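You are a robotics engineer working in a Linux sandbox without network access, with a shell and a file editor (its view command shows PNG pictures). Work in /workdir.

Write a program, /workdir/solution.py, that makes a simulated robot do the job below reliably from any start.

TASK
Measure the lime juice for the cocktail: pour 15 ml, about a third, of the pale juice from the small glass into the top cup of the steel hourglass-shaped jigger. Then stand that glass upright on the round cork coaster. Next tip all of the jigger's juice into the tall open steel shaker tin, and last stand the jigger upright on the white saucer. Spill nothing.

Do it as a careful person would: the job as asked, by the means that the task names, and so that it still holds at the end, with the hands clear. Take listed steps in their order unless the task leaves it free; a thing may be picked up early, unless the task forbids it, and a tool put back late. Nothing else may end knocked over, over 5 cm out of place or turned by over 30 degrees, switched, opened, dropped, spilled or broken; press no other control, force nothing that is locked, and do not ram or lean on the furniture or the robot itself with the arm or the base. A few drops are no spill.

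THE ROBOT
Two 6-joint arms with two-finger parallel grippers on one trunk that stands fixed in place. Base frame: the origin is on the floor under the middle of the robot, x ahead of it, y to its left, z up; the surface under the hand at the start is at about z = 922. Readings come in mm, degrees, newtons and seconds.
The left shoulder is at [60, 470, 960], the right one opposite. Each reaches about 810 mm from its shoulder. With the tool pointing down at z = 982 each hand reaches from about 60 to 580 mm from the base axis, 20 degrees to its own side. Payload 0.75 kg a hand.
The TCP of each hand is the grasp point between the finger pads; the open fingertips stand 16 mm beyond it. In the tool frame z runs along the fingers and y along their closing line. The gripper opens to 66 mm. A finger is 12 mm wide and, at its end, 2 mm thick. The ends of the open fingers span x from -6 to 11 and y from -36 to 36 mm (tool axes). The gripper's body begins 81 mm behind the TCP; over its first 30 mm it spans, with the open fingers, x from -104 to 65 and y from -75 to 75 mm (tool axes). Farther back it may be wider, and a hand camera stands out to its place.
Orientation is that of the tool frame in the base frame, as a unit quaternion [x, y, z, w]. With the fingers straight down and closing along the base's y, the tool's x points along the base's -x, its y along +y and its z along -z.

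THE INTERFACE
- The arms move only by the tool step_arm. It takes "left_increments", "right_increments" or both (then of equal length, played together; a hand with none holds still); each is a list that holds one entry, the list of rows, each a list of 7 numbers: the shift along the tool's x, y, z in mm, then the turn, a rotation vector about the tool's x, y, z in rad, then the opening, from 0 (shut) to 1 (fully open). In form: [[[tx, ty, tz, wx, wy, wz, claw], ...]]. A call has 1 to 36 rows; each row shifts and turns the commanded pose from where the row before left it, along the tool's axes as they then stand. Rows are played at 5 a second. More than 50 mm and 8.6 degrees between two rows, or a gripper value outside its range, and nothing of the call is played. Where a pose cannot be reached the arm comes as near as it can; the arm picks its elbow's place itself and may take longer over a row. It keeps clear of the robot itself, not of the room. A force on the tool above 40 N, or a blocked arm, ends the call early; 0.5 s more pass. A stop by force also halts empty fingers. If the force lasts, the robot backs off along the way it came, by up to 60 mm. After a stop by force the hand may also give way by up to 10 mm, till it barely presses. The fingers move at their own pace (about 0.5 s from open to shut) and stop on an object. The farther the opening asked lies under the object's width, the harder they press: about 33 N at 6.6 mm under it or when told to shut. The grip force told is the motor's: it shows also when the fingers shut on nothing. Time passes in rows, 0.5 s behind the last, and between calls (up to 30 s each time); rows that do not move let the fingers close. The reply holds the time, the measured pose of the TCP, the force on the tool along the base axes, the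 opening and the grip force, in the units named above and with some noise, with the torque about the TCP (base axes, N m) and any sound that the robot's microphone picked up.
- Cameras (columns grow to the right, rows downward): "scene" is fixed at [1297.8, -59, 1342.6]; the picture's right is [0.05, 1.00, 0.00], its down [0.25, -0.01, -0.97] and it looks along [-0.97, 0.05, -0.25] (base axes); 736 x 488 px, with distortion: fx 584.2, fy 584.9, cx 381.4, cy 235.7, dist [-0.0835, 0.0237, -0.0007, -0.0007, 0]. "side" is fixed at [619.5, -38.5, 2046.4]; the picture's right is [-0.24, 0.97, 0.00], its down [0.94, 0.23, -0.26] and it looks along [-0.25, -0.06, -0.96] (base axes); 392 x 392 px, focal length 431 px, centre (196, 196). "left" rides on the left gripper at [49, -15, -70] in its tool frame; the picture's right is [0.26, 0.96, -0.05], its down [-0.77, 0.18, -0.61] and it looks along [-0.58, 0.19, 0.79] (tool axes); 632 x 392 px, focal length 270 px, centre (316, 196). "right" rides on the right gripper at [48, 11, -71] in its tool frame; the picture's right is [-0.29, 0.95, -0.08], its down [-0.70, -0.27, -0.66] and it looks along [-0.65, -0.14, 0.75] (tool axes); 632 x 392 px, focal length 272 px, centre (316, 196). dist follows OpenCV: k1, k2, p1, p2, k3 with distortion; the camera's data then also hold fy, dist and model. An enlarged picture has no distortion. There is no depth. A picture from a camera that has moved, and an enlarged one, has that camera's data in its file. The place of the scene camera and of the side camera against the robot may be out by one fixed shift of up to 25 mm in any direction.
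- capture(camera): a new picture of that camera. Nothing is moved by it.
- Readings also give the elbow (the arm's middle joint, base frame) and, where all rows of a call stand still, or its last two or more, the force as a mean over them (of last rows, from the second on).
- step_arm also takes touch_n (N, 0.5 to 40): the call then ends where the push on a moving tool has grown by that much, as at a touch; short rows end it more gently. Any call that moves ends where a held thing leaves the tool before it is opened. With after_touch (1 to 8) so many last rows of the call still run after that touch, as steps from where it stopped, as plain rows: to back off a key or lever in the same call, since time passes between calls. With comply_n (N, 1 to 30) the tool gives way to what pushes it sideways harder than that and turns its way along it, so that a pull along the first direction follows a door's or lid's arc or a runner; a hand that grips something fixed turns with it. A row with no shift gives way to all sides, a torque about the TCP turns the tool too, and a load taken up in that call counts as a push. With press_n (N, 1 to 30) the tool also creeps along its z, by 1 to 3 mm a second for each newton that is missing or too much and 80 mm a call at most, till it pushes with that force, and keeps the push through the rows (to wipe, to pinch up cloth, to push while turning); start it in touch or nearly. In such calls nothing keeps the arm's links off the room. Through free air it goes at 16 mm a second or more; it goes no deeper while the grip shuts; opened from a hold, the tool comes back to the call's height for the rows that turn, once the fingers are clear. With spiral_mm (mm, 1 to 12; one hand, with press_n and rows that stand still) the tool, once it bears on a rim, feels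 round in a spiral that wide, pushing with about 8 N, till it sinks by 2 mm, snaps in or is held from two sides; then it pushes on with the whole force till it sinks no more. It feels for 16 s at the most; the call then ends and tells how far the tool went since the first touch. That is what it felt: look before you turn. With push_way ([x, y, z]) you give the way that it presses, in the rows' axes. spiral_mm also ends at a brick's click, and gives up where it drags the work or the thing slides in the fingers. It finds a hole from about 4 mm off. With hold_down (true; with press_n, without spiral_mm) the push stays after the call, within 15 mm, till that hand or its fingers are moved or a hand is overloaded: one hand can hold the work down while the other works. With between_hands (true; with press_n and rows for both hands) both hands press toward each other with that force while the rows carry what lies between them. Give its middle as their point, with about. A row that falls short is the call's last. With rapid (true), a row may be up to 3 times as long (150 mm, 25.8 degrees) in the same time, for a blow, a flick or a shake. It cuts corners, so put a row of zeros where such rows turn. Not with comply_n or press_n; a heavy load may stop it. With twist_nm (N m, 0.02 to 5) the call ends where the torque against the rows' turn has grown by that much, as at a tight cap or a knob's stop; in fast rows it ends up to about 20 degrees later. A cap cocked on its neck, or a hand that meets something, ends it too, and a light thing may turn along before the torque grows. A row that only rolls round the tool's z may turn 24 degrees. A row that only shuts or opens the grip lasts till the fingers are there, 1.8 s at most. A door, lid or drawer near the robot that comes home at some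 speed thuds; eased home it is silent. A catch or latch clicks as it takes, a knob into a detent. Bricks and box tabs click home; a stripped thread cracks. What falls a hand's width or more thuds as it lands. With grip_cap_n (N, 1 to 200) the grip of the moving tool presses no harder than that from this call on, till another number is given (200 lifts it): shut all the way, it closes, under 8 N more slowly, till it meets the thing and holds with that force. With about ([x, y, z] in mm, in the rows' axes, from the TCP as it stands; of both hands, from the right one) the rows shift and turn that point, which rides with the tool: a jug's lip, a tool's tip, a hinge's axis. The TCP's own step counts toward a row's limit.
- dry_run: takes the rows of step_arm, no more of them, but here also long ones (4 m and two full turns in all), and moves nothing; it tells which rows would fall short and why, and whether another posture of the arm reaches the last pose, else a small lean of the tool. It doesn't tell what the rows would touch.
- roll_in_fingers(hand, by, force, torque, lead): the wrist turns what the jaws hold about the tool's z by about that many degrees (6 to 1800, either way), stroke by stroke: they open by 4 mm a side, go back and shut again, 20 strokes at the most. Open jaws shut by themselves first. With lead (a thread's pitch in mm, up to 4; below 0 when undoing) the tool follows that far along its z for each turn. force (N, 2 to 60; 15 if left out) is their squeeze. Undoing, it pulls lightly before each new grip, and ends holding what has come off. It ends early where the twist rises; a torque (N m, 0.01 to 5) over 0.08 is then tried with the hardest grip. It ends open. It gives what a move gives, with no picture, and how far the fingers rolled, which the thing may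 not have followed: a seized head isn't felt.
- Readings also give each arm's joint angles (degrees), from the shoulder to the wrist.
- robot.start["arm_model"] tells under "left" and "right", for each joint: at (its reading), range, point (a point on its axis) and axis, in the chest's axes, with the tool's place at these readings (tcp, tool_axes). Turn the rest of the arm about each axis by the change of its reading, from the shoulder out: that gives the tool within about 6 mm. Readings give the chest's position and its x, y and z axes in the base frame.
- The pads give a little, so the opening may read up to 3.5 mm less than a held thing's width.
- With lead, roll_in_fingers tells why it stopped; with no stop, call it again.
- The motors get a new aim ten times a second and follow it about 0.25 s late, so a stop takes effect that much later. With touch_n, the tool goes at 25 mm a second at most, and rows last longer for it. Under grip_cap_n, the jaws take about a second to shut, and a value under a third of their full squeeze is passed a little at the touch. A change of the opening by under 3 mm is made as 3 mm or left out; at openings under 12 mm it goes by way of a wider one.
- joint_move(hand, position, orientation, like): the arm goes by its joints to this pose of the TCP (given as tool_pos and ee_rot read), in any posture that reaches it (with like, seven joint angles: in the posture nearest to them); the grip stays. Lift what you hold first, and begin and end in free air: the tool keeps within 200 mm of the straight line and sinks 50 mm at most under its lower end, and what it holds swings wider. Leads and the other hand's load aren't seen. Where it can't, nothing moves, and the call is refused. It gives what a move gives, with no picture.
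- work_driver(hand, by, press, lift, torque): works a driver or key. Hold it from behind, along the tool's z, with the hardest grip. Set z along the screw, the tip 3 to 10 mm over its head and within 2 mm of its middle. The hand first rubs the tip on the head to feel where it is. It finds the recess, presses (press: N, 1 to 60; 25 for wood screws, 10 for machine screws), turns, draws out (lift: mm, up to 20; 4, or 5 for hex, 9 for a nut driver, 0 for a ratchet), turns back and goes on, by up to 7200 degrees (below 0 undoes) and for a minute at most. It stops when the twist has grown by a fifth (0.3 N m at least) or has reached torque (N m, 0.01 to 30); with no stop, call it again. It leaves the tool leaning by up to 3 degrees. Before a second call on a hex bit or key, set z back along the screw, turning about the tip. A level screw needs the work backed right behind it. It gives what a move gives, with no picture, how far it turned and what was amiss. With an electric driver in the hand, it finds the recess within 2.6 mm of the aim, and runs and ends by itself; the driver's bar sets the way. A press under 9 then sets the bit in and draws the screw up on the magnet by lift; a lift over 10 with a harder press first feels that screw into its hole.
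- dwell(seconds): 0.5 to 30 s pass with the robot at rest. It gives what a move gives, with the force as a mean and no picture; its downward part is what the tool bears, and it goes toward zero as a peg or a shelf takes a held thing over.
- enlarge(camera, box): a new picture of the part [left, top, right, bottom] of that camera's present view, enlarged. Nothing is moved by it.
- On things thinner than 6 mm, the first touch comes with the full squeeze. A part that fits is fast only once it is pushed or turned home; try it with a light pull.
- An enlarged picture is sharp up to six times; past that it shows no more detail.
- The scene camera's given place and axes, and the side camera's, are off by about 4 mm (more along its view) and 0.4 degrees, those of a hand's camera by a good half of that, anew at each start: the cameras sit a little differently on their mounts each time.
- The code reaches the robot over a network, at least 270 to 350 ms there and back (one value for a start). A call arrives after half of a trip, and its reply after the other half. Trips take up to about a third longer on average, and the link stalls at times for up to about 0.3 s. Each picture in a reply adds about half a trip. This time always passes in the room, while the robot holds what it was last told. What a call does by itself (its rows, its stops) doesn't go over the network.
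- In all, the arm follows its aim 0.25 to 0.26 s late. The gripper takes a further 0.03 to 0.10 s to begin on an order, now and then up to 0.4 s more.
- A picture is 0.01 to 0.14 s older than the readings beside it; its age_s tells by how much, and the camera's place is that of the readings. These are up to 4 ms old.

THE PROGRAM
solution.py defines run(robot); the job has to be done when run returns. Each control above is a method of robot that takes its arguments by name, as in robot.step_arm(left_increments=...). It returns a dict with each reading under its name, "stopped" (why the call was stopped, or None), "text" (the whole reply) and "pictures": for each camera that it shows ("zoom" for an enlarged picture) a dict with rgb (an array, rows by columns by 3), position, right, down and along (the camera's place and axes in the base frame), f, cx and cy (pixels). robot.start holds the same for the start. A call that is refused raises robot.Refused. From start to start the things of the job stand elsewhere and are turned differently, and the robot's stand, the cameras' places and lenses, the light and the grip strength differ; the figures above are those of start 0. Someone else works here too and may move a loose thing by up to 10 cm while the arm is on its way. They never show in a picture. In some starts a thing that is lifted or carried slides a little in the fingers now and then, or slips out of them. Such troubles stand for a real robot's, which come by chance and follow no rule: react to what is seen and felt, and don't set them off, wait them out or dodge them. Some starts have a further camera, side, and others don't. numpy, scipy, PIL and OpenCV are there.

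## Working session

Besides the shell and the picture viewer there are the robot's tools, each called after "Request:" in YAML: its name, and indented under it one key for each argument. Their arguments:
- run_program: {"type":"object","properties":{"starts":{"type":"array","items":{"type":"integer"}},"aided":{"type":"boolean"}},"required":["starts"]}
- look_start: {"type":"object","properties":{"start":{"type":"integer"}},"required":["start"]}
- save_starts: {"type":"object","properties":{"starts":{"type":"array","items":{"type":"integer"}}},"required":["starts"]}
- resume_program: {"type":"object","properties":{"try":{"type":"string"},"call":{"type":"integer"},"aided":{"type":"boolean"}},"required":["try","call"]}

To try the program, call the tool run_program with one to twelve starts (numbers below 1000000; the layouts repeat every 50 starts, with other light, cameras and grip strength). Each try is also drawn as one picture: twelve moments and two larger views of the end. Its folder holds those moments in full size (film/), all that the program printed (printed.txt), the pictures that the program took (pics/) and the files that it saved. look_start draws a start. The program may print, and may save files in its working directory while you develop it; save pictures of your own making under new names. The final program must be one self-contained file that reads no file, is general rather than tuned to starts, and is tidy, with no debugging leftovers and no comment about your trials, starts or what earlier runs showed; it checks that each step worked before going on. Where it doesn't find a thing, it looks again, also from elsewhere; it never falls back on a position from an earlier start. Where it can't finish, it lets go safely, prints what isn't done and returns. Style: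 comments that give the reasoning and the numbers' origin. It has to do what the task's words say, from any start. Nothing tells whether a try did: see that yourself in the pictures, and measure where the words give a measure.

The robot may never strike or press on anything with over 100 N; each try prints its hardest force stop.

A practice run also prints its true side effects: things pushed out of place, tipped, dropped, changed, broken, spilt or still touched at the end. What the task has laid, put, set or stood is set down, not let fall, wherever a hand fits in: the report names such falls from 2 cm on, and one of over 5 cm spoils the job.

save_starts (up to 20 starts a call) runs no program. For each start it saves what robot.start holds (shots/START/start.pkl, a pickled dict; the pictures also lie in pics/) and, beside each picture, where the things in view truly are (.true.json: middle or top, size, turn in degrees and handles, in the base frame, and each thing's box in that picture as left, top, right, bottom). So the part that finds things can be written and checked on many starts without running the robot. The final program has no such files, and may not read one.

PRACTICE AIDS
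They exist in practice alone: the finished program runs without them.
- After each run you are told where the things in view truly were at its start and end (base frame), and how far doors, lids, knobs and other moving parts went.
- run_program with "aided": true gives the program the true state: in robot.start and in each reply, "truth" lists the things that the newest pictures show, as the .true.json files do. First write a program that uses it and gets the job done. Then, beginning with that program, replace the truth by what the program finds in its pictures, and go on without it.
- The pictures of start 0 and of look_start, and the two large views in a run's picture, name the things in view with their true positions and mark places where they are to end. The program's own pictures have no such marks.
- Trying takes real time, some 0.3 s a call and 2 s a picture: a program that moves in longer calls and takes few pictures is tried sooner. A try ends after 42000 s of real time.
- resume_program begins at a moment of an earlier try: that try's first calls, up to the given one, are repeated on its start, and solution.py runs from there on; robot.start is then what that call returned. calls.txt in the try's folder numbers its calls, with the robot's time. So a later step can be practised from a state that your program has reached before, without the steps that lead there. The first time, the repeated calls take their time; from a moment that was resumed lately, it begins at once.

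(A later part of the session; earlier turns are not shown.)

```bash
cd /workdir && wc -l parts/* && cat parts/00_head.py parts/01_debug.py parts/60_job.py
```

```text
   20 parts/00_head.py
   49 parts/01_debug.py
  210 parts/10_geometry.py
  234 parts/20_vision.py
  124 parts/25_survey.py
  259 parts/30_arm.py
  277 parts/40_plan.py
   95 parts/42_juice.py
  203 parts/45_counter.py
  314 parts/60_job.py
 1785 total
"""Measure 15 ml of lime juice in the jigger and tip it into the shaker tin.

All things on the counter are turned shapes, so they are found by laying their outlines on the
edges in the pictures. The same fit corrects the cameras' places and the arms' joint readings.
One hand takes a vessel from the side and tips it by a roll of the wrist. The juice is dosed in a
short dash that is reckoned from its level in the glass, and the jigger is then read as a check.

Lengths are in mm, volumes in ml and angles in degrees, but rotation vectors are in rad.
"""
from collections import namedtuple
from contextlib import contextmanager, suppress
from copy import copy

import cv2
import numpy as np
from scipy.ndimage import distance_transform_edt
from scipy.optimize import least_squares
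from scipy.sparse.csgraph import dijkstra
from scipy.spatial.transform import Rotation

import pickle as _pk, time as _tm
np.set_printoptions(linewidth=250, suppress=True, precision=1)
_N = [0]; _T0 = _tm.process_time()
def LOG(*a):
    print(f"[{_tm.process_time()-_T0:.0f}]", *[f"{x:.2f}" if isinstance(x, (float, np.floating)) else x for x in a], file=open("log.txt", "a"))
def LOGMOVE(arm, n):
    r = arm.reply; s = arm.side
    snd = [l for l in r["text"].split("\n") if "sound" in l.lower() or "heard" in l.lower()]
    print(f"t{r['time']:.0f} {s[0]} n{n} tcp", arm.tool.p, "q", arm.readings.round(), "lag", (arm.readings - arm.command), "F", r[s + "_contact_force"], "w", r[s + "_width"], r[s + "_grip_force"], r["stopped"] or "", snd or "", file=open("moves.txt", "a"))
    if r["stopped"] or snd: LOG("STOP/SOUND", r["time"], r["stopped"], snd)
def DRAW(v, things, s=1):
    im = cv2.resize((v.rgb[..., ::-1] * (.7 + .3 * v.shown[..., None]) + [60, 0, 0] * (1 - v.shown[..., None])).astype(np.uint8), None, fx=s, fy=s, interpolation=cv2.INTER_CUBIC)
    for th in things:
        for u in v.project(v.trace(th, things)[0]):
            if abs(u).max() < 5000: cv2.circle(im, tuple(int(k) for k in (((u + .5) * s - .5) * 16).round()), 12, (0, 0, 255), -1, cv2.LINE_AA, 4)
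    return im
def SHOW(tag, v, things, **extra):
    _N[0] += 1; n = f"v{_N[0]:03d}_{tag}"
    cv2.imwrite(n + ".jpg", DRAW(v, things))
    _pk.dump(dict(png=cv2.imencode(".png", v.rgb)[1], f=v.f, cx=v.centre[0] + .5, cy=v.centre[1] + .5, p=v.camera.p, R=v.camera.R, shown=cv2.imencode(".png", v.shown)[1], things=[(t.kind, t.p, t.R, t.size) for t in things], **extra), open(n + ".pkl", "wb"))
    return n
def CHECKPOINT(c, tag):
    fr = lambda f: None if f is None else (f.p, f.R)
    st = dict(pics={k: dict(p, rgb=p["rgb"].shape) for k, p in c.pictures.items()}, things=[(t.kind, t.p, t.R, t.size, t.level) for t in c.things], z=c.z, fixed={k: fr(v) for k, v in c.fixed.items()},
              arms={k: dict(errors=a.errors, sightings=[(s[0], fr(s[1]), *s[2:]) for s in a.sightings], lags=a.lags, senses=a.senses, command=a.command, opening=a.opening, mount=fr(a.mount), grip=fr(a.grip), load=a.load.kind if a.load else None) for k, a in c.arms.items()})
    _pk.dump(st, open(f"ck_{tag}.pkl", "wb")); LOG("CHECKPOINT", tag, c.robot.dwell(seconds=0.51)["time"])
def RESTORE(robot, blob):
    import base64
    st, pics = _pk.loads(base64.b64decode(blob)); c = Counter.__new__(Counter); c.robot = robot
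    c.pictures = {k: dict(p, rgb=np.zeros(p["rgb"], np.uint8)) for k, p in pics.items()}; c.z = st["z"]; c.things = []
    for k, p, R, s, l in st["things"]:
        t = Thing(k, p, R); t.size = s; t.level = l; c.things.append(t)
    c.fixed = {k: Frame(*v) for k, v in st["fixed"].items()}; c.arms = {}
    robot.start["pictures"] = c.pictures
    for k, d in st["arms"].items():
        a = c.arms[k] = Arm(robot, k); a.__dict__.update(d)
        a.mount = Frame(*d["mount"]); a.grip = d["grip"] and Frame(*d["grip"]); a.load = d["load"] and c[d["load"]]
        a.sightings = [(s[0], Frame(*s[1]), *s[2:]) for s in d["sightings"]]
    return c

_NAMES = {'glass': 'lime juice glass', 'jigger': 'jigger', 'tin': 'shaker tin', 'saucer': 'salt saucer', 'coaster': 'coaster'}
def TRUTH(c, tag=""):
    if "truth" not in c.robot.start: return LOG("  ", tag)
    tr = c.robot.capture(camera="scene")["truth"]; d = {}
    for k, n in _NAMES.items():
        for t in [t for t in tr if t["name"] == n][:1]:
            d[k[:3]] = (c[k].axis_point(.5) - t["centre"]) if "centre" in t else (c[k].p + 6 * Z - t["top"])
    m = np.median(list(d.values()), 0)
    LOG("  ", tag, *[f"TILT {t['tilt']} mine {c[k].tilt:.1f}" for k, n in _NAMES.items() for t in tr if t["name"] == n and c[k] not in c.standing], "mine-true", *[x for k, v in d.items() if length(v - m) > 1.8 for x in (k, v - m)])
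# ---------------------------------------------------------------------------------------------
# The job
# ---------------------------------------------------------------------------------------------

ATTEMPTS = 8  # at each of the two vessels
HEADROOM = 13  # a vessel is leant and righted this much higher than it pours: a moving arm strays


class Job:
    def __init__(self, robot):
        self.robot, self.counter = robot, Counter(robot)
        self.poured, self.emptied = 0.0, False  # the ml in the jigger; whether they're in the tin
        self.tilt_error = 0.0  # by how much the glass has proved steeper than it was seen to be
        self.reaching = None  # the arm whose open fingers are round a vessel, and its slope out

    def travel(self, arm, q):
        """Take an empty hand to a posture, round whatever is in the way."""
        if abs(q - arm.joints).max() > 3:
            path = Planner(self.counter, arm).route(arm.joints, q, lambda joints: joints,
                                                    (-40, -40, -40, -60, -40, -60),
                                                    (40, 10, 30, 60, 40, 60))
            arm.follow(path, TRAVELLING)

    def carry(self, arm, frame):
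        """Take the held vessel to a frame, upright all the way."""
        planner, heading = Planner(self.counter, arm), bearing(arm.load.R[:, 0])
        goal = np.r_[frame.p, heading + wrapped(bearing(frame.R[:, 0]) - heading)]
        arm.follow(planner.route(np.r_[arm.load.p, heading], goal,
                                 lambda places: planner.holding(upright(places)),
                                 (-150, -150, 0, -50), (150, 150, 250, 50)), CARRYING)

    def look_over(self, arm, thing, choice=0):
        """Look down at a thing from a safe height; a later choice is another place."""
        postures = Planner(self.counter, arm).viewpoints(thing.axis_point(0.5), (300, 380, 480),
                                                         (55, 45, 65, 35))
        self.travel(arm, postures[min(8 * choice, len(postures) - 1)])
        self.counter.look([arm], thing)
        self.travel(arm, REST)

    def confirm(self, arms, thing, within, close=False):
        """Make sure that the thing is in sight and within so many mm of where it was."""
        was = thing.p
        views = self.counter.look(arms, thing, close)
        if not self.counter.shows(views, thing):
            raise Trouble(f"the {thing.kind} is not to be seen", thing)
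        if length(thing.p - was) > within:
            raise Trouble(f"the {thing.kind} is not where it was")
        return views

    def take(self, arm, vessel, hold):
        """Close in on the vessel by sight, grip it and lift it."""
        planner = Planner(self.counter, arm, vessel, hold)
        strain, heading, slope = planner.best_stand(vessel.p)
        if strain > IMPOSSIBLE:
            raise Trouble(f"the {arm.side} hand has no room at the {vessel.kind}")

        def short_by(mm):
            return backed(Frame(vessel.p, about(Z, heading)) @ planner.grip.inverse(), mm, slope)

        self.travel(arm, arm.solve(short_by(STAND_OFF)))
        self.confirm([arm], vessel, 15)
        # The open fingers clear the glass by 4 mm a side, so look again just short of it.
        self.reaching = arm, slope
        arm.line(short_by(48), within=2.5)
        views = self.confirm([arm], vessel, 10)
        if vessel.level:
            read_glass(views, vessel, self.counter.things)
        arm.line(short_by(40), within=2.5)
        arm.line(short_by(0), within=1.5)
        arm.set_opening(hold.width + 3)  # a short last stroke doesn't jolt it
        arm.set_opening(0)
        LOG("width", arm.width, hold.width * vessel.size, "slope", slope)  #D
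        if abs(arm.width - hold.width * vessel.size) > 5:
            raise Trouble(f"the fingers have missed the {vessel.kind}")
        arm.load, arm.grip, self.reaching = vessel, planner.grip, None
        arm.line(lifted(arm.tool), within=8)
        self.confirm([arm], vessel, 30)

    def put(self, arm, base=None, foot=None):
        """Stand the held vessel on the base, or else on the counter with its foot there."""
        vessel = arm.load

        def seat():
            return base.p + SEAT * Z if base else foot

        strain, heading, slope = Planner(self.counter, arm).best_stand(seat(), base)
        LOG("put", strain, heading, slope)  #D
        if strain > IMPOSSIBLE:
            raise NoRoom(f"the {arm.side} hand has no room to set the {vessel.kind} down")

        def seated():
            return Frame(seat(), about(Z, heading)) @ arm.grip.inverse()

        self.carry(arm, lifted(seated()) @ arm.grip)
        for height, within in ((12, 15), (6, 10)):
            self.confirm([arm], base or vessel, within)
            arm.line(raised(seated(), height), within=2)
        arm.lower()
        LOG("lowered", vessel.p - seat(), vessel.tilt); TRUTH(self.counter)  #D
        if abs(vessel.p[2] - seat()[2]) > 7:
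            raise Trouble(f"the {vessel.kind} has not come to rest at the right height")
        vessel.place(Frame((*vessel.p[:2], seat()[2])))
        arm.load, self.reaching = None, (arm, slope)
        self.withdraw()
        self.confirm([arm], vessel, 15)

    def put_aside(self, arm):
        """Stand the held vessel wherever on the counter that is easiest."""
        planner = Planner(self.counter, arm)
        self.put(arm, foot=min(free_spots(self.counter, arm.load),
                               key=lambda spot: planner.best_stand(spot)[0]))

    def withdraw(self):
        """Open the fingers that are round a vessel and draw them back."""
        if self.reaching:
            (arm, slope), self.reaching = self.reaching, None
            arm.set_opening(FULL_OPENING)
            arm.line(backed(raised(arm.tool, 4), STAND_OFF, slope))

    def post_watcher(self, arm, target, path):
        """Bring the other hand's camera to where it sees the target's mouth past the arm's path."""
        watcher = self.counter.other(arm)
        planner = Planner(self.counter, watcher)
        centres, radii = arm.balls(path[[0, 4, -1]], arm.width)
        planner.other += list(zip(centres[1:].reshape(-1, 3), np.tile(radii, 2)))[1::2]
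        load = (links(arm.shoulder, path[0])[2] @ arm.grip)(np.outer((20, 55), Z))
        blockers = np.vstack([centres[0], load]), np.r_[radii, 30, 30]
        self.travel(watcher, planner.viewpoints(target.axis_point(0.95), (180, 230, 290, 360, 450),
                                                (45, 35, 55, 65, 28), blockers)[0])
        return watcher

    def bring_to(self, arm, target):
        """Carry the held vessel to the target's side. Gives the pour's path, ever up to date."""
        strain, way = Planner(self.counter, arm).best_pour(target)
        LOG("pour", strain, way)  #D
        if strain > IMPOSSIBLE:
            raise NoRoom(f"the {arm.side} hand has no room over the {target.kind}")

        def path(higher=0):
            return Planner(self.counter, arm).pour_paths(target, way + [[0, 0, 0, higher]])[0][0]

        self.carry(arm, links(arm.shoulder, path(HEADROOM)[0])[2] @ arm.grip)
        return path

    @contextmanager
    def poised(self, arms, target, path):
        """Poise the lip of the first arm's vessel over the target by sight; right it afterward."""
        arm = arms[0]
        try:
            arm.follow(path(HEADROOM)[:5], CREEPING)
            self.confirm(arms, target, 10, close=True)
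            for _ in range(4):
                arm.settle(path()[4], 1.5)
                self.confirm(arms, target, 10, close=True)
                off = arm.tool.p - links(arm.shoulder, path()[4])[2].p
                LOG("poised off", off)  #D
                if length(off) < target.shape.radius / 8:
                    break
            CHECKPOINT(self.counter, arm.load.kind + ("2" if arm.load.level and self.poured else ""))  #D
            yield
        finally:
            arm.follow(path(HEADROOM)[4:5], CREEPING)
            arm.follow(path(HEADROOM)[3::-1], CARRYING)

    def tip(self, arm, tilts):
        """Roll the held vessel through these tilts, one for each row."""
        arm.roll(arm.joints[5] + roll_for(arm.tool, arm.grip, np.asarray(tilts)))

    def measure(self, arm, jigger):
        """Pour most of the measure, read the jigger, and top it up: too much can't be undone."""
        glass, path = arm.load, self.bring_to(arm, jigger)
        arms = [arm, self.post_watcher(arm, jigger, path())]
        self.confirm(arms, jigger, 15)
        for _ in range(5):
            aim = MEASURE if self.poured else FIRST_POUR
            with self.poised(arms, jigger, path):
                tilts = dose_tilts(glass, aim - self.poured) - self.tilt_error
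                LOG("dose", aim - self.poured, "from", glass.tilt, tilts[[0, 7, -6]])  #D
                self.tip(arm, tilts)
                LOG("after off", arm.tool.p - links(arm.shoulder, path()[4])[2].p)  #D
                SHOW("flow", self.counter.view("scene", [(jigger.axis_point(1.05), 55)]), self.counter.things); TRUTH(self.counter)  #D
            before, self.poured = self.poured, aim  # this stands if the jigger can't be read
            self.poured = max(self.read(arms, jigger), before + (aim - before) / 4)
            LOG("POURED", self.poured, "aim", aim)  #D
            SHOW("wet", self.counter.view("scene", [(jigger.axis_point(.1), 130)]), [])  #D
            drain(glass, self.poured - before)
            if self.poured > MEASURE - SHORTFALL:
                return
            self.tilt_error += (self.poured - aim) / ML_PER_DEGREE
        raise Trouble("the jigger doesn't fill")

    def read(self, arms, jigger):
        """The ml in the jigger, from close views by the scene camera and the watching hand."""
        self.confirm(arms, jigger, 100)
        views = [self.counter.view(name, [(jigger.axis_point(0.85), 45)])
                 for name in ("scene", arms[1].side)]
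        views = [view for view in views if view]
        for view in views:
            view.camera = copy(view.camera)
            fit([view], [jigger], shifts_of([view.camera], 2), self.counter.things, (5, 3, 2, 1))
            SHOW("read", view, self.counter.things)  #D
        return read_jigger(views, jigger, self.counter.things)

    def empty(self, arm, tin):
        """Tip the jigger past level: briskly, so that nothing creeps back along its side."""
        jigger, path = arm.load, self.bring_to(arm, tin)
        self.confirm([arm], tin, 15)
        with self.poised([arm], tin, path):
            self.tip(arm, np.linspace(jigger.tilt, pour_of(jigger).last, 8)[1:])
            self.robot.dwell(seconds=2)
            self.confirm([arm], jigger, 15, close=True)
            SHOW("empty", self.counter.view("scene", [(jigger.axis_point(.8), 70)]), self.counter.things)  #D
            self.emptied = jigger.tilt > 95
        if not self.emptied:
            raise Trouble("the jigger has not been tipped far enough")

    def recover(self, trouble, attempt):
        """Get the hands clear after a trouble, and look from elsewhere for what wasn't seen."""
        counter = self.counter
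        for arm in counter.arms.values():
            if arm.load:
                arm.set_opening(0)
                if arm.width < 10:  # it has slipped out
                    arm.load.place(Frame((*arm.load.axis_point(0.5)[:2], counter.z)))
                    arm.load, self.reaching = None, (arm, 0)
                elif arm.load.p[2] < counter.z + 25:
                    arm.line(lifted(arm.tool))
        self.withdraw()
        holding = [arm for arm in counter.arms.values() if arm.load]
        free = [arm for arm in counter.arms.values() if not arm.load]
        counter.look(holding)
        for arm in free:
            self.travel(arm, REST)
        if holding and isinstance(trouble, NoRoom):
            self.put_aside(holding[0])
        if getattr(trouble, "unseen", None):
            self.look_over(free[attempt % len(free)], trouble.unseen, attempt // 2)

    def stands_on(self, vessel, base):
        return vessel in self.counter.standing and length(vessel.p - base.p) < 20

    def serve(self, vessel, target, base):
        """Pour from the vessel into the target unless that is done, then stand it on the base."""
        counter, leg, trouble, attempt = self.counter, None, None, 0
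        pour = self.measure if vessel.level else self.empty

        def due():
            return self.poured <= MEASURE - SHORTFALL if vessel.level else not self.emptied

        while trouble or due() or not self.stands_on(vessel, base):
            try:
                if trouble:
                    self.recover(trouble, attempt)
                    trouble = None
                elif vessel in counter.standing:
                    for arm in counter.arms.values():
                        self.travel(arm, REST)
                    counter.look()
                    leg = next_leg(counter, vessel, target if due() else None, base)
                    self.take(leg.arm, vessel, leg.hold)
                elif leg.pours and due():
                    pour(leg.arm, target)
                else:
                    self.travel(counter.other(leg.arm), REST)
                    self.put(leg.arm, base if leg.foot is None else None, leg.foot)
            except (Trouble, self.robot.Refused) as error:
                trouble, attempt = error, attempt + 1
                LOG("TROUBLE", trouble)  #D
                if attempt == ATTEMPTS:
                    raise
                print(f"Trying again: {trouble}.")

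    def work(self):
        counter = self.counter
        counter.survey()
        glass, jigger, tin, saucer, coaster = (counter[kind] for kind in OF_THE_JOB)
        self.travel(counter.arms["left"], REST)
        self.look_over(counter.arms["right"], jigger)  # its reach can be planned once it has seen
        for _ in range(2):  # the second time only if something has been disturbed meanwhile
            self.serve(glass, jigger, coaster)
            self.serve(jigger, tin, saucer)
            for arm in counter.arms.values():
                self.travel(arm, REST)
            counter.look()

    def let_go(self):
        """Stand down what is still held and draw the hands back, as far as that can be done."""
        for arm in self.counter.arms.values():
            with suppress(Trouble, self.robot.Refused):
                self.withdraw()
                if arm.load:
                    self.put_aside(arm)
                self.travel(arm, REST)

    def undone(self):
        """The steps that are not done."""
        found = {thing.kind: thing for thing in self.counter.things}
        glass, jigger, _, saucer, coaster = map(found.get, OF_THE_JOB)
        steps = {f"measure 15 ml (the jigger got {self.poured:.0f})": abs(self.poured - MEASURE) < 3,
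                 "stand the glass on the coaster": coaster and self.stands_on(glass, coaster),
                 "tip the jigger into the tin": self.emptied,
                 "stand the jigger on the saucer": saucer and self.stands_on(jigger, saucer)}
        return [step for step, done in steps.items() if not done]


def run(robot):
    job = Job(robot)
    try:
        job.work()
    except (Trouble, robot.Refused) as trouble:
        print(f"Giving up: {trouble}.")
        job.let_go()
    undone = job.undone()
    print(f"Not done: {'; '.join(undone)}." if undone else f"Done, with {job.poured:.1f} ml.")
```

```bash
cd /workdir && cat parts/30_arm.py parts/42_juice.py
```

```text
# ---------------------------------------------------------------------------------------------
# The arms
# ---------------------------------------------------------------------------------------------

# From robot.start["arm_model"]. The upper arm is cranked: 300 mm up and 60 mm ahead.
UPPER_ARM, CRANK, FOREARM, HAND = 305.9, 11.31, 300.0, 199.7
FULL_OPENING = 66.0
# Reading less command for each joint while it turns down (first row) and up (second row), as
# friction holds it back. Each long move updates these.
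LAGS = np.array([[0.12, 1.7, 0.38, 0.25, 0.3, 0.2], [-0.15, -0.7, -0.35, -0.2, 0, -0.25]])
# How far the readings may be out: six joints in degrees, then the shoulder's place in mm.
ERROR_SIZES = np.array([1, 1.2, 1.2, 2, 2.5, 2, 12, 12, 12])
# Speeds in mm and degrees a second. At CARRYING, a stop within 0.2 s tilts the juice by 3 degrees.
TRAVELLING, CARRYING, CREEPING = (170, 36), (100, 25), (40, 12)


class Trouble(Exception):
    """A step did not work out; unseen is the thing that was not found, if that is why."""

    def __init__(self, text, unseen=None):
        super().__init__(text)
        self.unseen = unseen


class NoRoom(Trouble):
    """The arm can't do it with the hold that it has."""


def links(shoulder, q):
    """Elbow, wrist and tool frame at the joint angles q."""
    waist, upper, lower, roll, bend, twist = np.moveaxis(q, -1, 0)
    elbow = shoulder + UPPER_ARM * (about(Z, waist) @ about(Y, upper + CRANK))[..., 2]
    axes = about(Z, waist) @ about(Y, upper + lower)
    wrist = elbow + FOREARM * axes[..., 2]
    axes = axes @ about(Z, roll) @ about(Y, bend) @ about(Z, twist)
    return elbow, wrist, Frame(wrist + HAND * axes[..., 2], axes)


def joint_angles(shoulder, tool):
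    """The inverse of links, with the elbow up. Beyond its reach the arm comes out straight."""
    x, y, z = np.moveaxis(tool(-HAND * Z) - shoulder, -1, 0)
    out, span = np.hypot(x, y), np.sqrt(x * x + y * y + z * z)
    cosine = (UPPER_ARM ** 2 + span ** 2 - FOREARM ** 2) / (2 * UPPER_ARM * span)
    upper = np.arctan2(out, z) - np.arccos(np.clip(cosine, -1, 1))
    lower = np.arctan2(out - UPPER_ARM * np.sin(upper), z - UPPER_ARM * np.cos(upper))
    waist, upper, lower = np.degrees([np.arctan2(y, x), upper, lower])
    hand = (about(Z, waist) @ about(Y, lower)).swapaxes(-1, -2) @ tool.R
    wrist = np.degrees([np.arctan2(hand[..., 1, 2], hand[..., 0, 2]),
                        np.arccos(np.clip(hand[..., 2, 2], -1, 1)),
                        np.arctan2(hand[..., 2, 1], -hand[..., 2, 0])])
    return np.stack([waist, upper - CRANK, lower - upper + CRANK, *wrist], -1)


def sag(q):
    """How far gravity draws the joints from their commands: only the shoulder gives much."""
    return np.array([0, 2 * np.sin(np.radians(q[1] + CRANK)), 0, 0, 0, 0])


def hand_balls(opening, camera_y):
    """Balls (x, y, z, radius) that cover the hand, in tool axes. The fingers come first."""
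    w = opening / 2
    finger = [(x, w + y, z, r) for xs, y, z, r in [((-1, 6), 1.5, 14, 3), ((-4, 7), 4, 4, 4.5),
                                                   ((-7, 7), 7, -8, 7), ((-9, 8), 10, -22, 9),
                                                   ((-13, 13), 14, -38, 11), ((-14, 14), 17, -60, 14)]
              for x in xs]
    body = [(0, y, -90, 20) for y in (-60, -30, 0, 30, 60)]  # the fingers' rail
    body += [(52, camera_y, -80, 14), (30, camera_y, -88, 10), (-12, 0, -120, 36),
             (-62, 0, -120, 28), (-94, 0, -113, 28), (-8, 0, -165, 36)]
    return np.vstack([finger, np.multiply(finger, (1, -1, 1, 1)), body])


FINGER_BALLS, HAND_BALLS = 24, 36
# How far behind the wrist, how far aside, and radius: its motors, then a flat plate.
FOREARM_BALLS = np.array([(0, 0, 38), (45, 0, 36), (90, 0, 34), (130, 0, 34)]
                         + [(back, aside, 21) for back in range(165, 310, 35) for aside in (-21, 21)])


class Arm:
    """One arm. Its methods take and give true joint angles: the readings with errors removed."""

    def __init__(self, robot, side):
        self.robot, self.side, self.reply = robot, side, robot.start
        self.stated_shoulder = np.array([60, 470 if side == "left" else -470, 960.0])
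        self.errors, self.sightings = np.zeros(9), []
        self.lags, self.senses = LAGS.copy(), np.zeros(6, int)
        self.command = self.readings - (0, 0.46, 0, 0, 0, 0)  # the shoulder's sag at rest
        self.opening = FULL_OPENING
        self.mount = self.stated_tool(self.readings).inverse() @ stated_camera(
            robot.start["pictures"][side])
        self.load = self.grip = None  # the thing that is held, and its frame in tool axes

    @property
    def readings(self):
        """Joint angles from the tool's pose, which is read more finely than they are."""
        axes = Rotation.from_quat(self.reply[self.side + "_ee_rot"]).as_matrix()
        return joint_angles(self.stated_shoulder, Frame(self.reply[self.side + "_tool_pos"], axes))

    @property
    def width(self):
        return self.reply[self.side + "_width"]

    @property
    def joints(self):
        return self.readings + self.errors[:6]

    @property
    def shoulder(self):
        return self.stated_shoulder + self.errors[6:]

    @property
    def tool(self):
        return links(self.shoulder, self.joints)[2]

    def stated_tool(self, q):
        return links(self.stated_shoulder, q)[2]

    def solve(self, tool):
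        return joint_angles(self.shoulder, tool)

    def balls(self, q, opening):
        """Centres and radii of balls that cover the hand, the forearm and the elbow."""
        elbow, wrist, tool = links(self.shoulder, q[..., None, :])
        hand = hand_balls(opening, self.mount.p[1])
        back, aside, radii = FOREARM_BALLS.T[..., None]
        forearm = wrist + back * unit(elbow - wrist) + aside * about(Z, q[..., :1])[..., 1]
        return np.concatenate([tool(hand[:, :3]), forearm], -2), np.r_[hand[:, 3], radii[:, 0]]

    def calibrate(self, readings, camera, depth):
        """Learn the errors from where the hand camera was seen to be, by things at that depth.

        They change a little with the posture (2 mm, 0.4 degrees), so the last sighting leads.
        """
        self.sightings.append((readings, camera, depth * Z))

        def misfit(sizes):
            errors, parts = sizes * ERROR_SIZES, [sizes]
            for q, seen, point in self.sightings:
                told = links(self.stated_shoulder + errors[6:], q + errors[:6])[2] @ self.mount
                parts.append(np.r_[(told(point) - seen(point)) / 2,
                                   np.degrees(rotation_vector(told.R @ seen.R.T)) / 0.4])
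            parts[-1] *= (8, 8, 8, 3, 3, 3)
            return np.concatenate(parts)

        self.errors = least_squares(misfit, self.errors / ERROR_SIZES).x * ERROR_SIZES
        LOG("  errors", self.errors, "last misfit", misfit(self.errors / ERROR_SIZES)[-6:] / (4, 4, 4, 7.5, 7.5, 7.5))  #D

    def command_for(self, q, senses=None):
        """The command that brings the joints to q as they turn in these senses, or rests there."""
        lags = self.lags.mean(0) if senses is None else self.lags[senses, range(6)]
        return q - self.errors[:6] - sag(q) - lags

    def resting(self, rows):
        """Commands to stay put. A shoulder that is left straining may later slip by 5 mm."""
        commands = np.tile(self.command, (rows, 1))
        commands[:, 1] = self.command_for(self.joints)[1]
        return commands

    def play(self, commands):
        """Send joint commands, one for each row of step_arm."""
        tools = self.stated_tool(np.vstack([self.command, commands]))
        back = tools.R[:-1].swapaxes(1, 2)
        rows = np.c_[Frame(ORIGIN, back)(np.diff(tools.p, axis=0)),
                     rotation_vector(back @ tools.R[1:]),
                     np.full(len(back), self.opening / FULL_OPENING)]
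        self.reply = self.robot.step_arm(**{self.side + "_increments": [rows.round(6).tolist()]})
        stopped = self.reply["stopped"]
        self.command = self.command_for(self.joints) if stopped else commands[-1]
        self.carry_along()
        LOGMOVE(self, len(rows))  #D
        if stopped:
            raise Trouble(f"the {self.side} arm was stopped: {stopped}")

    def carry_along(self):
        if self.load:
            self.load.place(self.tool @ self.grip)

    def set_opening(self, opening):
        self.opening = opening
        self.play(self.resting(4))  # the fingers need up to 1 s

    def roll(self, twists):
        """Turn only the last joint, to one angle for each row. Friction holds the others still."""
        senses = (np.diff(np.r_[self.joints[5], twists]) > 0).astype(int)
        commands = self.resting(len(twists))
        commands[:, 5] = twists - self.errors[5] - LAGS[senses, 5]
        # A row may roll by 24 degrees.
        self.play(np.vstack([np.linspace(a, b, int(abs(b[5] - a[5]) / 23) + 2)[1:]
                             for a, b in zip([self.command, *commands], commands)]))
        self.senses[5] = senses[-1]

    def lead(self, path, learn_from=2):
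        """Play the joint path row by row, each joint's command ahead of it by its lag.

        Lags are learnt from turns of so many degrees: in a short one a joint may stick.
        """
        commands, last = [], self.joints
        telling = abs(path[-1] - last) > learn_from
        for q in path:
            turning = abs(q - last) > 0.08  # readings come in tenths of a degree
            self.senses = np.where(turning, q > last, self.senses)
            last = np.where(turning, q, last)
            commands.append(self.command_for(q, self.senses))
        self.play(np.array(commands + commands[-1:]))
        self.lags[self.senses, range(6)] += 0.6 * telling * (self.joints - path[-1])
        self.lags = np.clip(self.lags, LAGS - 1.5, LAGS + 1.5)  # more than that is no friction

    def follow(self, path, speed):
        """Go along the joint path, starting and ending gently."""
        path = np.vstack([self.joints, path])
        tools = self.stated_tool(path)
        turns = np.degrees(length(rotation_vector(tools.R[1:] @ tools.R[:-1].swapaxes(1, 2))))
        seconds = np.max([length(np.diff(tools.p, axis=0)) / speed[0], turns / speed[1],
                          abs(np.diff(path, axis=0)).max(1) / (1.5 * speed[1])], 0)
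        rows = np.r_[0, np.cumsum(5 * seconds + 1e-6)]
        calls = int(rows[-1] / 31) + 1
        share = rows[-1] / calls
        count = int(share) + 4
        pace = np.minimum(np.minimum(np.arange(count), np.arange(count)[::-1]) + 0.5, 3)
        for call in range(calls):
            at = share * (call + np.cumsum(pace) / pace.sum())
            self.lead(np.transpose([np.interp(at, rows, angles) for angles in path.T]))

    def settle(self, q, within):
        """Close in on the joint angles till the TCP is within so many mm of its aim."""
        lags = self.lags.copy()
        for _ in range(7):
            miss = length(self.tool.p - links(self.shoulder, q)[2].p)
            if miss < within:
                break
            self.lead(np.linspace(self.joints, q, int(miss / 6) + 4)[1:], learn_from=0)
        self.lags = lags

    def line(self, goal, speed=CREEPING, within=None):
        """Move the tool straight to a frame."""
        start, shares = self.tool, np.linspace(0, 1, 12)[1:, None]
        path = self.solve(Frame(start.p + shares * (goal.p - start.p),
                                turned(shares * rotation_vector(goal.R @ start.R.T)) @ start.R))
        self.follow(path, speed)
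        if within:
            self.settle(path[-1], within)

    def lower(self):
        """Let the load down till it stands, and stop pressing.

        Friction drowns the force, but the arm is soft (0.5 N a mm): it is enough to ask for 4 mm
        at a time, and to notice that three such steps together have not brought it down.
        """
        start, heights = self.tool, []
        down = self.solve(Frame(start.p - 10 * Z, start.R)) - self.joints
        senses = np.where(abs(down) > 0.2, down > 0, self.senses)
        for depth in range(4, 41, 4):
            q = self.solve(Frame(start.p - depth * Z, start.R))
            self.play(np.linspace(self.command, self.command_for(q, senses), 3)[1:])
            heights.append(self.tool.p[2])
            if len(heights) > 3 and heights[-4] - heights[-1] < 3:
                break
        LOG("lower", np.array(heights) - start.p[2])  #D
        self.play(np.linspace(self.command, self.command_for(self.joints), 3))
# ---------------------------------------------------------------------------------------------
# The juice
# ---------------------------------------------------------------------------------------------

MEASURE = 15.0
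FIRST_POUR = 11.0  # it may be out by 4 ml, as 1.5 degrees of tilt make that much
SHORTFALL = 1.0  # less than this is not topped up: no spurt is that small
FLOW = 7.0  # ml a second: a trickle sprays off the lip, and a gush clings to the glass's side
ML_PER_DEGREE = 2.3  # what a degree more of tilt adds to the first pour, by dose_tilts's law
# The heights of the lines engraved in the jigger's top cup and of its brim, and what they hold.
JIGGER_LINES = np.array([(77, 0), (93.2, 5), (98.1, 7.5), (107.7, 15), (114.9, 22.5), (121, 30)]).T


def read_level(views, glass, things):
    """Set the standing glass's level to the height at which a ring clearly lies best on edges."""
    before, levels, found = glass.level, np.arange(12, 55, 0.2), []
    for glass.level in levels:
        found.append(evidence(views, glass, things)[0])
    glass.level = levels[np.argmax(found)] if max(found) > np.median(found) + 40 else before
    LOG("glass level", glass.level, "peak", max(found) - np.median(found))  #D


def glass_slices():
    """Heights and radii of thin slices of the glass's hollow, and the ml in each per mm²."""
    z = np.linspace(*HOLLOWS["glass"][0, [0, -1]], 400)
    return z, np.interp(z, *HOLLOWS["glass"]), (z[1] - z[0]) / 1000


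def volume_at(level):
    """The ml in the glass at a level as read.

    The juice's rounded edge reads up to 1.5 mm off with the light, so only what lies farther than
    that from the usual level is believed.
    """
    z, r, scale = glass_slices()
    level -= np.clip(level - USUAL_LEVEL, -1.5, 1.5)
    return np.interp(level, z, np.cumsum(np.pi * r ** 2) * scale)


def brim_tilt(volume):
    """The tilt at which that much juice begins to run: 1.2 degrees before it is up to the lip."""
    z, r, scale = glass_slices()
    tilts = np.arange(89, 20, -1)
    # The level plane through the lip cuts each slice at this share of its radius.
    cut = np.clip((r[-1] - (z[-1] - z) / np.tan(np.radians(tilts))[:, None]) / r, -1, 1)
    held = (r ** 2 * (np.arccos(cut) - cut * np.sqrt(1 - cut ** 2))).sum(1) * scale
    return np.interp(volume, held, tilts) - 1.2


def dose_tilts(volume, wanted):
    """The tilts, one for each row, that pour the wanted ml of that volume in an even stream.

    As over a round weir, the flow grows with the square of what stands above the lip: it was
    measured as 0.08 ml a second per ml².
    """
    rows = max(2, round(5 * wanted / FLOW) - 1)
    above = np.sqrt(5 * wanted / (rows + 1) / 0.08)  # tipping in and out adds a row's worth
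    steady = brim_tilt(volume - above - wanted * (np.arange(rows) + 1) / (rows + 1))
    return np.r_[steady[0] - (7, 5.5, 4, 2.6, 1.2), steady, steady[-1] - (1.5, 3, 5, 7, 9)]


def colour_steps(view, jigger, things, z):
    """At each height, how much yellower the jigger's far wall is 1 mm lower than 1 mm higher."""
    eye = jigger.local(view.camera.p) / jigger.size
    across = about(Z, bearing(-eye) + np.arange(-60, 61, 2))[:, :, 0]
    z = np.r_[z - 1, z + 1][:, None, None]
    wall = np.interp(z, *HOLLOWS["jigger"]) * across + z * Z
    at_rim = wall + (eye - wall) * (jigger.shape.height - z) / (eye[2] - z)
    points = jigger(wall * jigger.size)
    pixels = view.project(points)
    seen = (length(at_rim[..., :2]) < 20.8) & (view.read(view.shown, pixels) > 0)
    for thing in things:
        if thing is not jigger:
            seen &= ~thing.hides(points.reshape(-1, 3), view.camera.p, 2).reshape(seen.shape)
    under, over = np.split(np.ma.array(yellowness(view.read(view.rgb, pixels)), mask=~seen), 2)
    return np.ma.masked_where((under - over).count(1) < 12, np.ma.median(under - over, 1))


def read_jigger(views, jigger, things):
    """The ml in the jigger, by where steel meets yellow on its far wall.

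    The juice makes a step of 0.1 to 0.25 there, and things mirrored in the steel up to 0.05. If
    it lies lower than the views reach, the guess is high, so that topping up can't overfill.
    """
    z = np.arange(88, 120, 0.2)
    volumes = np.interp(z, *JIGGER_LINES) * jigger.size ** 3
    steps = np.ma.mean(np.ma.stack([colour_steps(view, jigger, things, z) for view in views]), 0)
    least = volumes[~np.ma.getmaskarray(steps)].min(initial=np.inf)
    steps = np.convolve(steps.filled(0), np.ones(9) / 9, "same")
    LOG("  jigger step", steps.max(), volumes[steps.argmax()], "seen from", least)  #D
    if steps.max() > 0.07:
        return volumes[steps.argmax()]
    if least > MEASURE - 2:
        raise Trouble("no camera sees deep enough into the jigger")
    return least - 0.5
```

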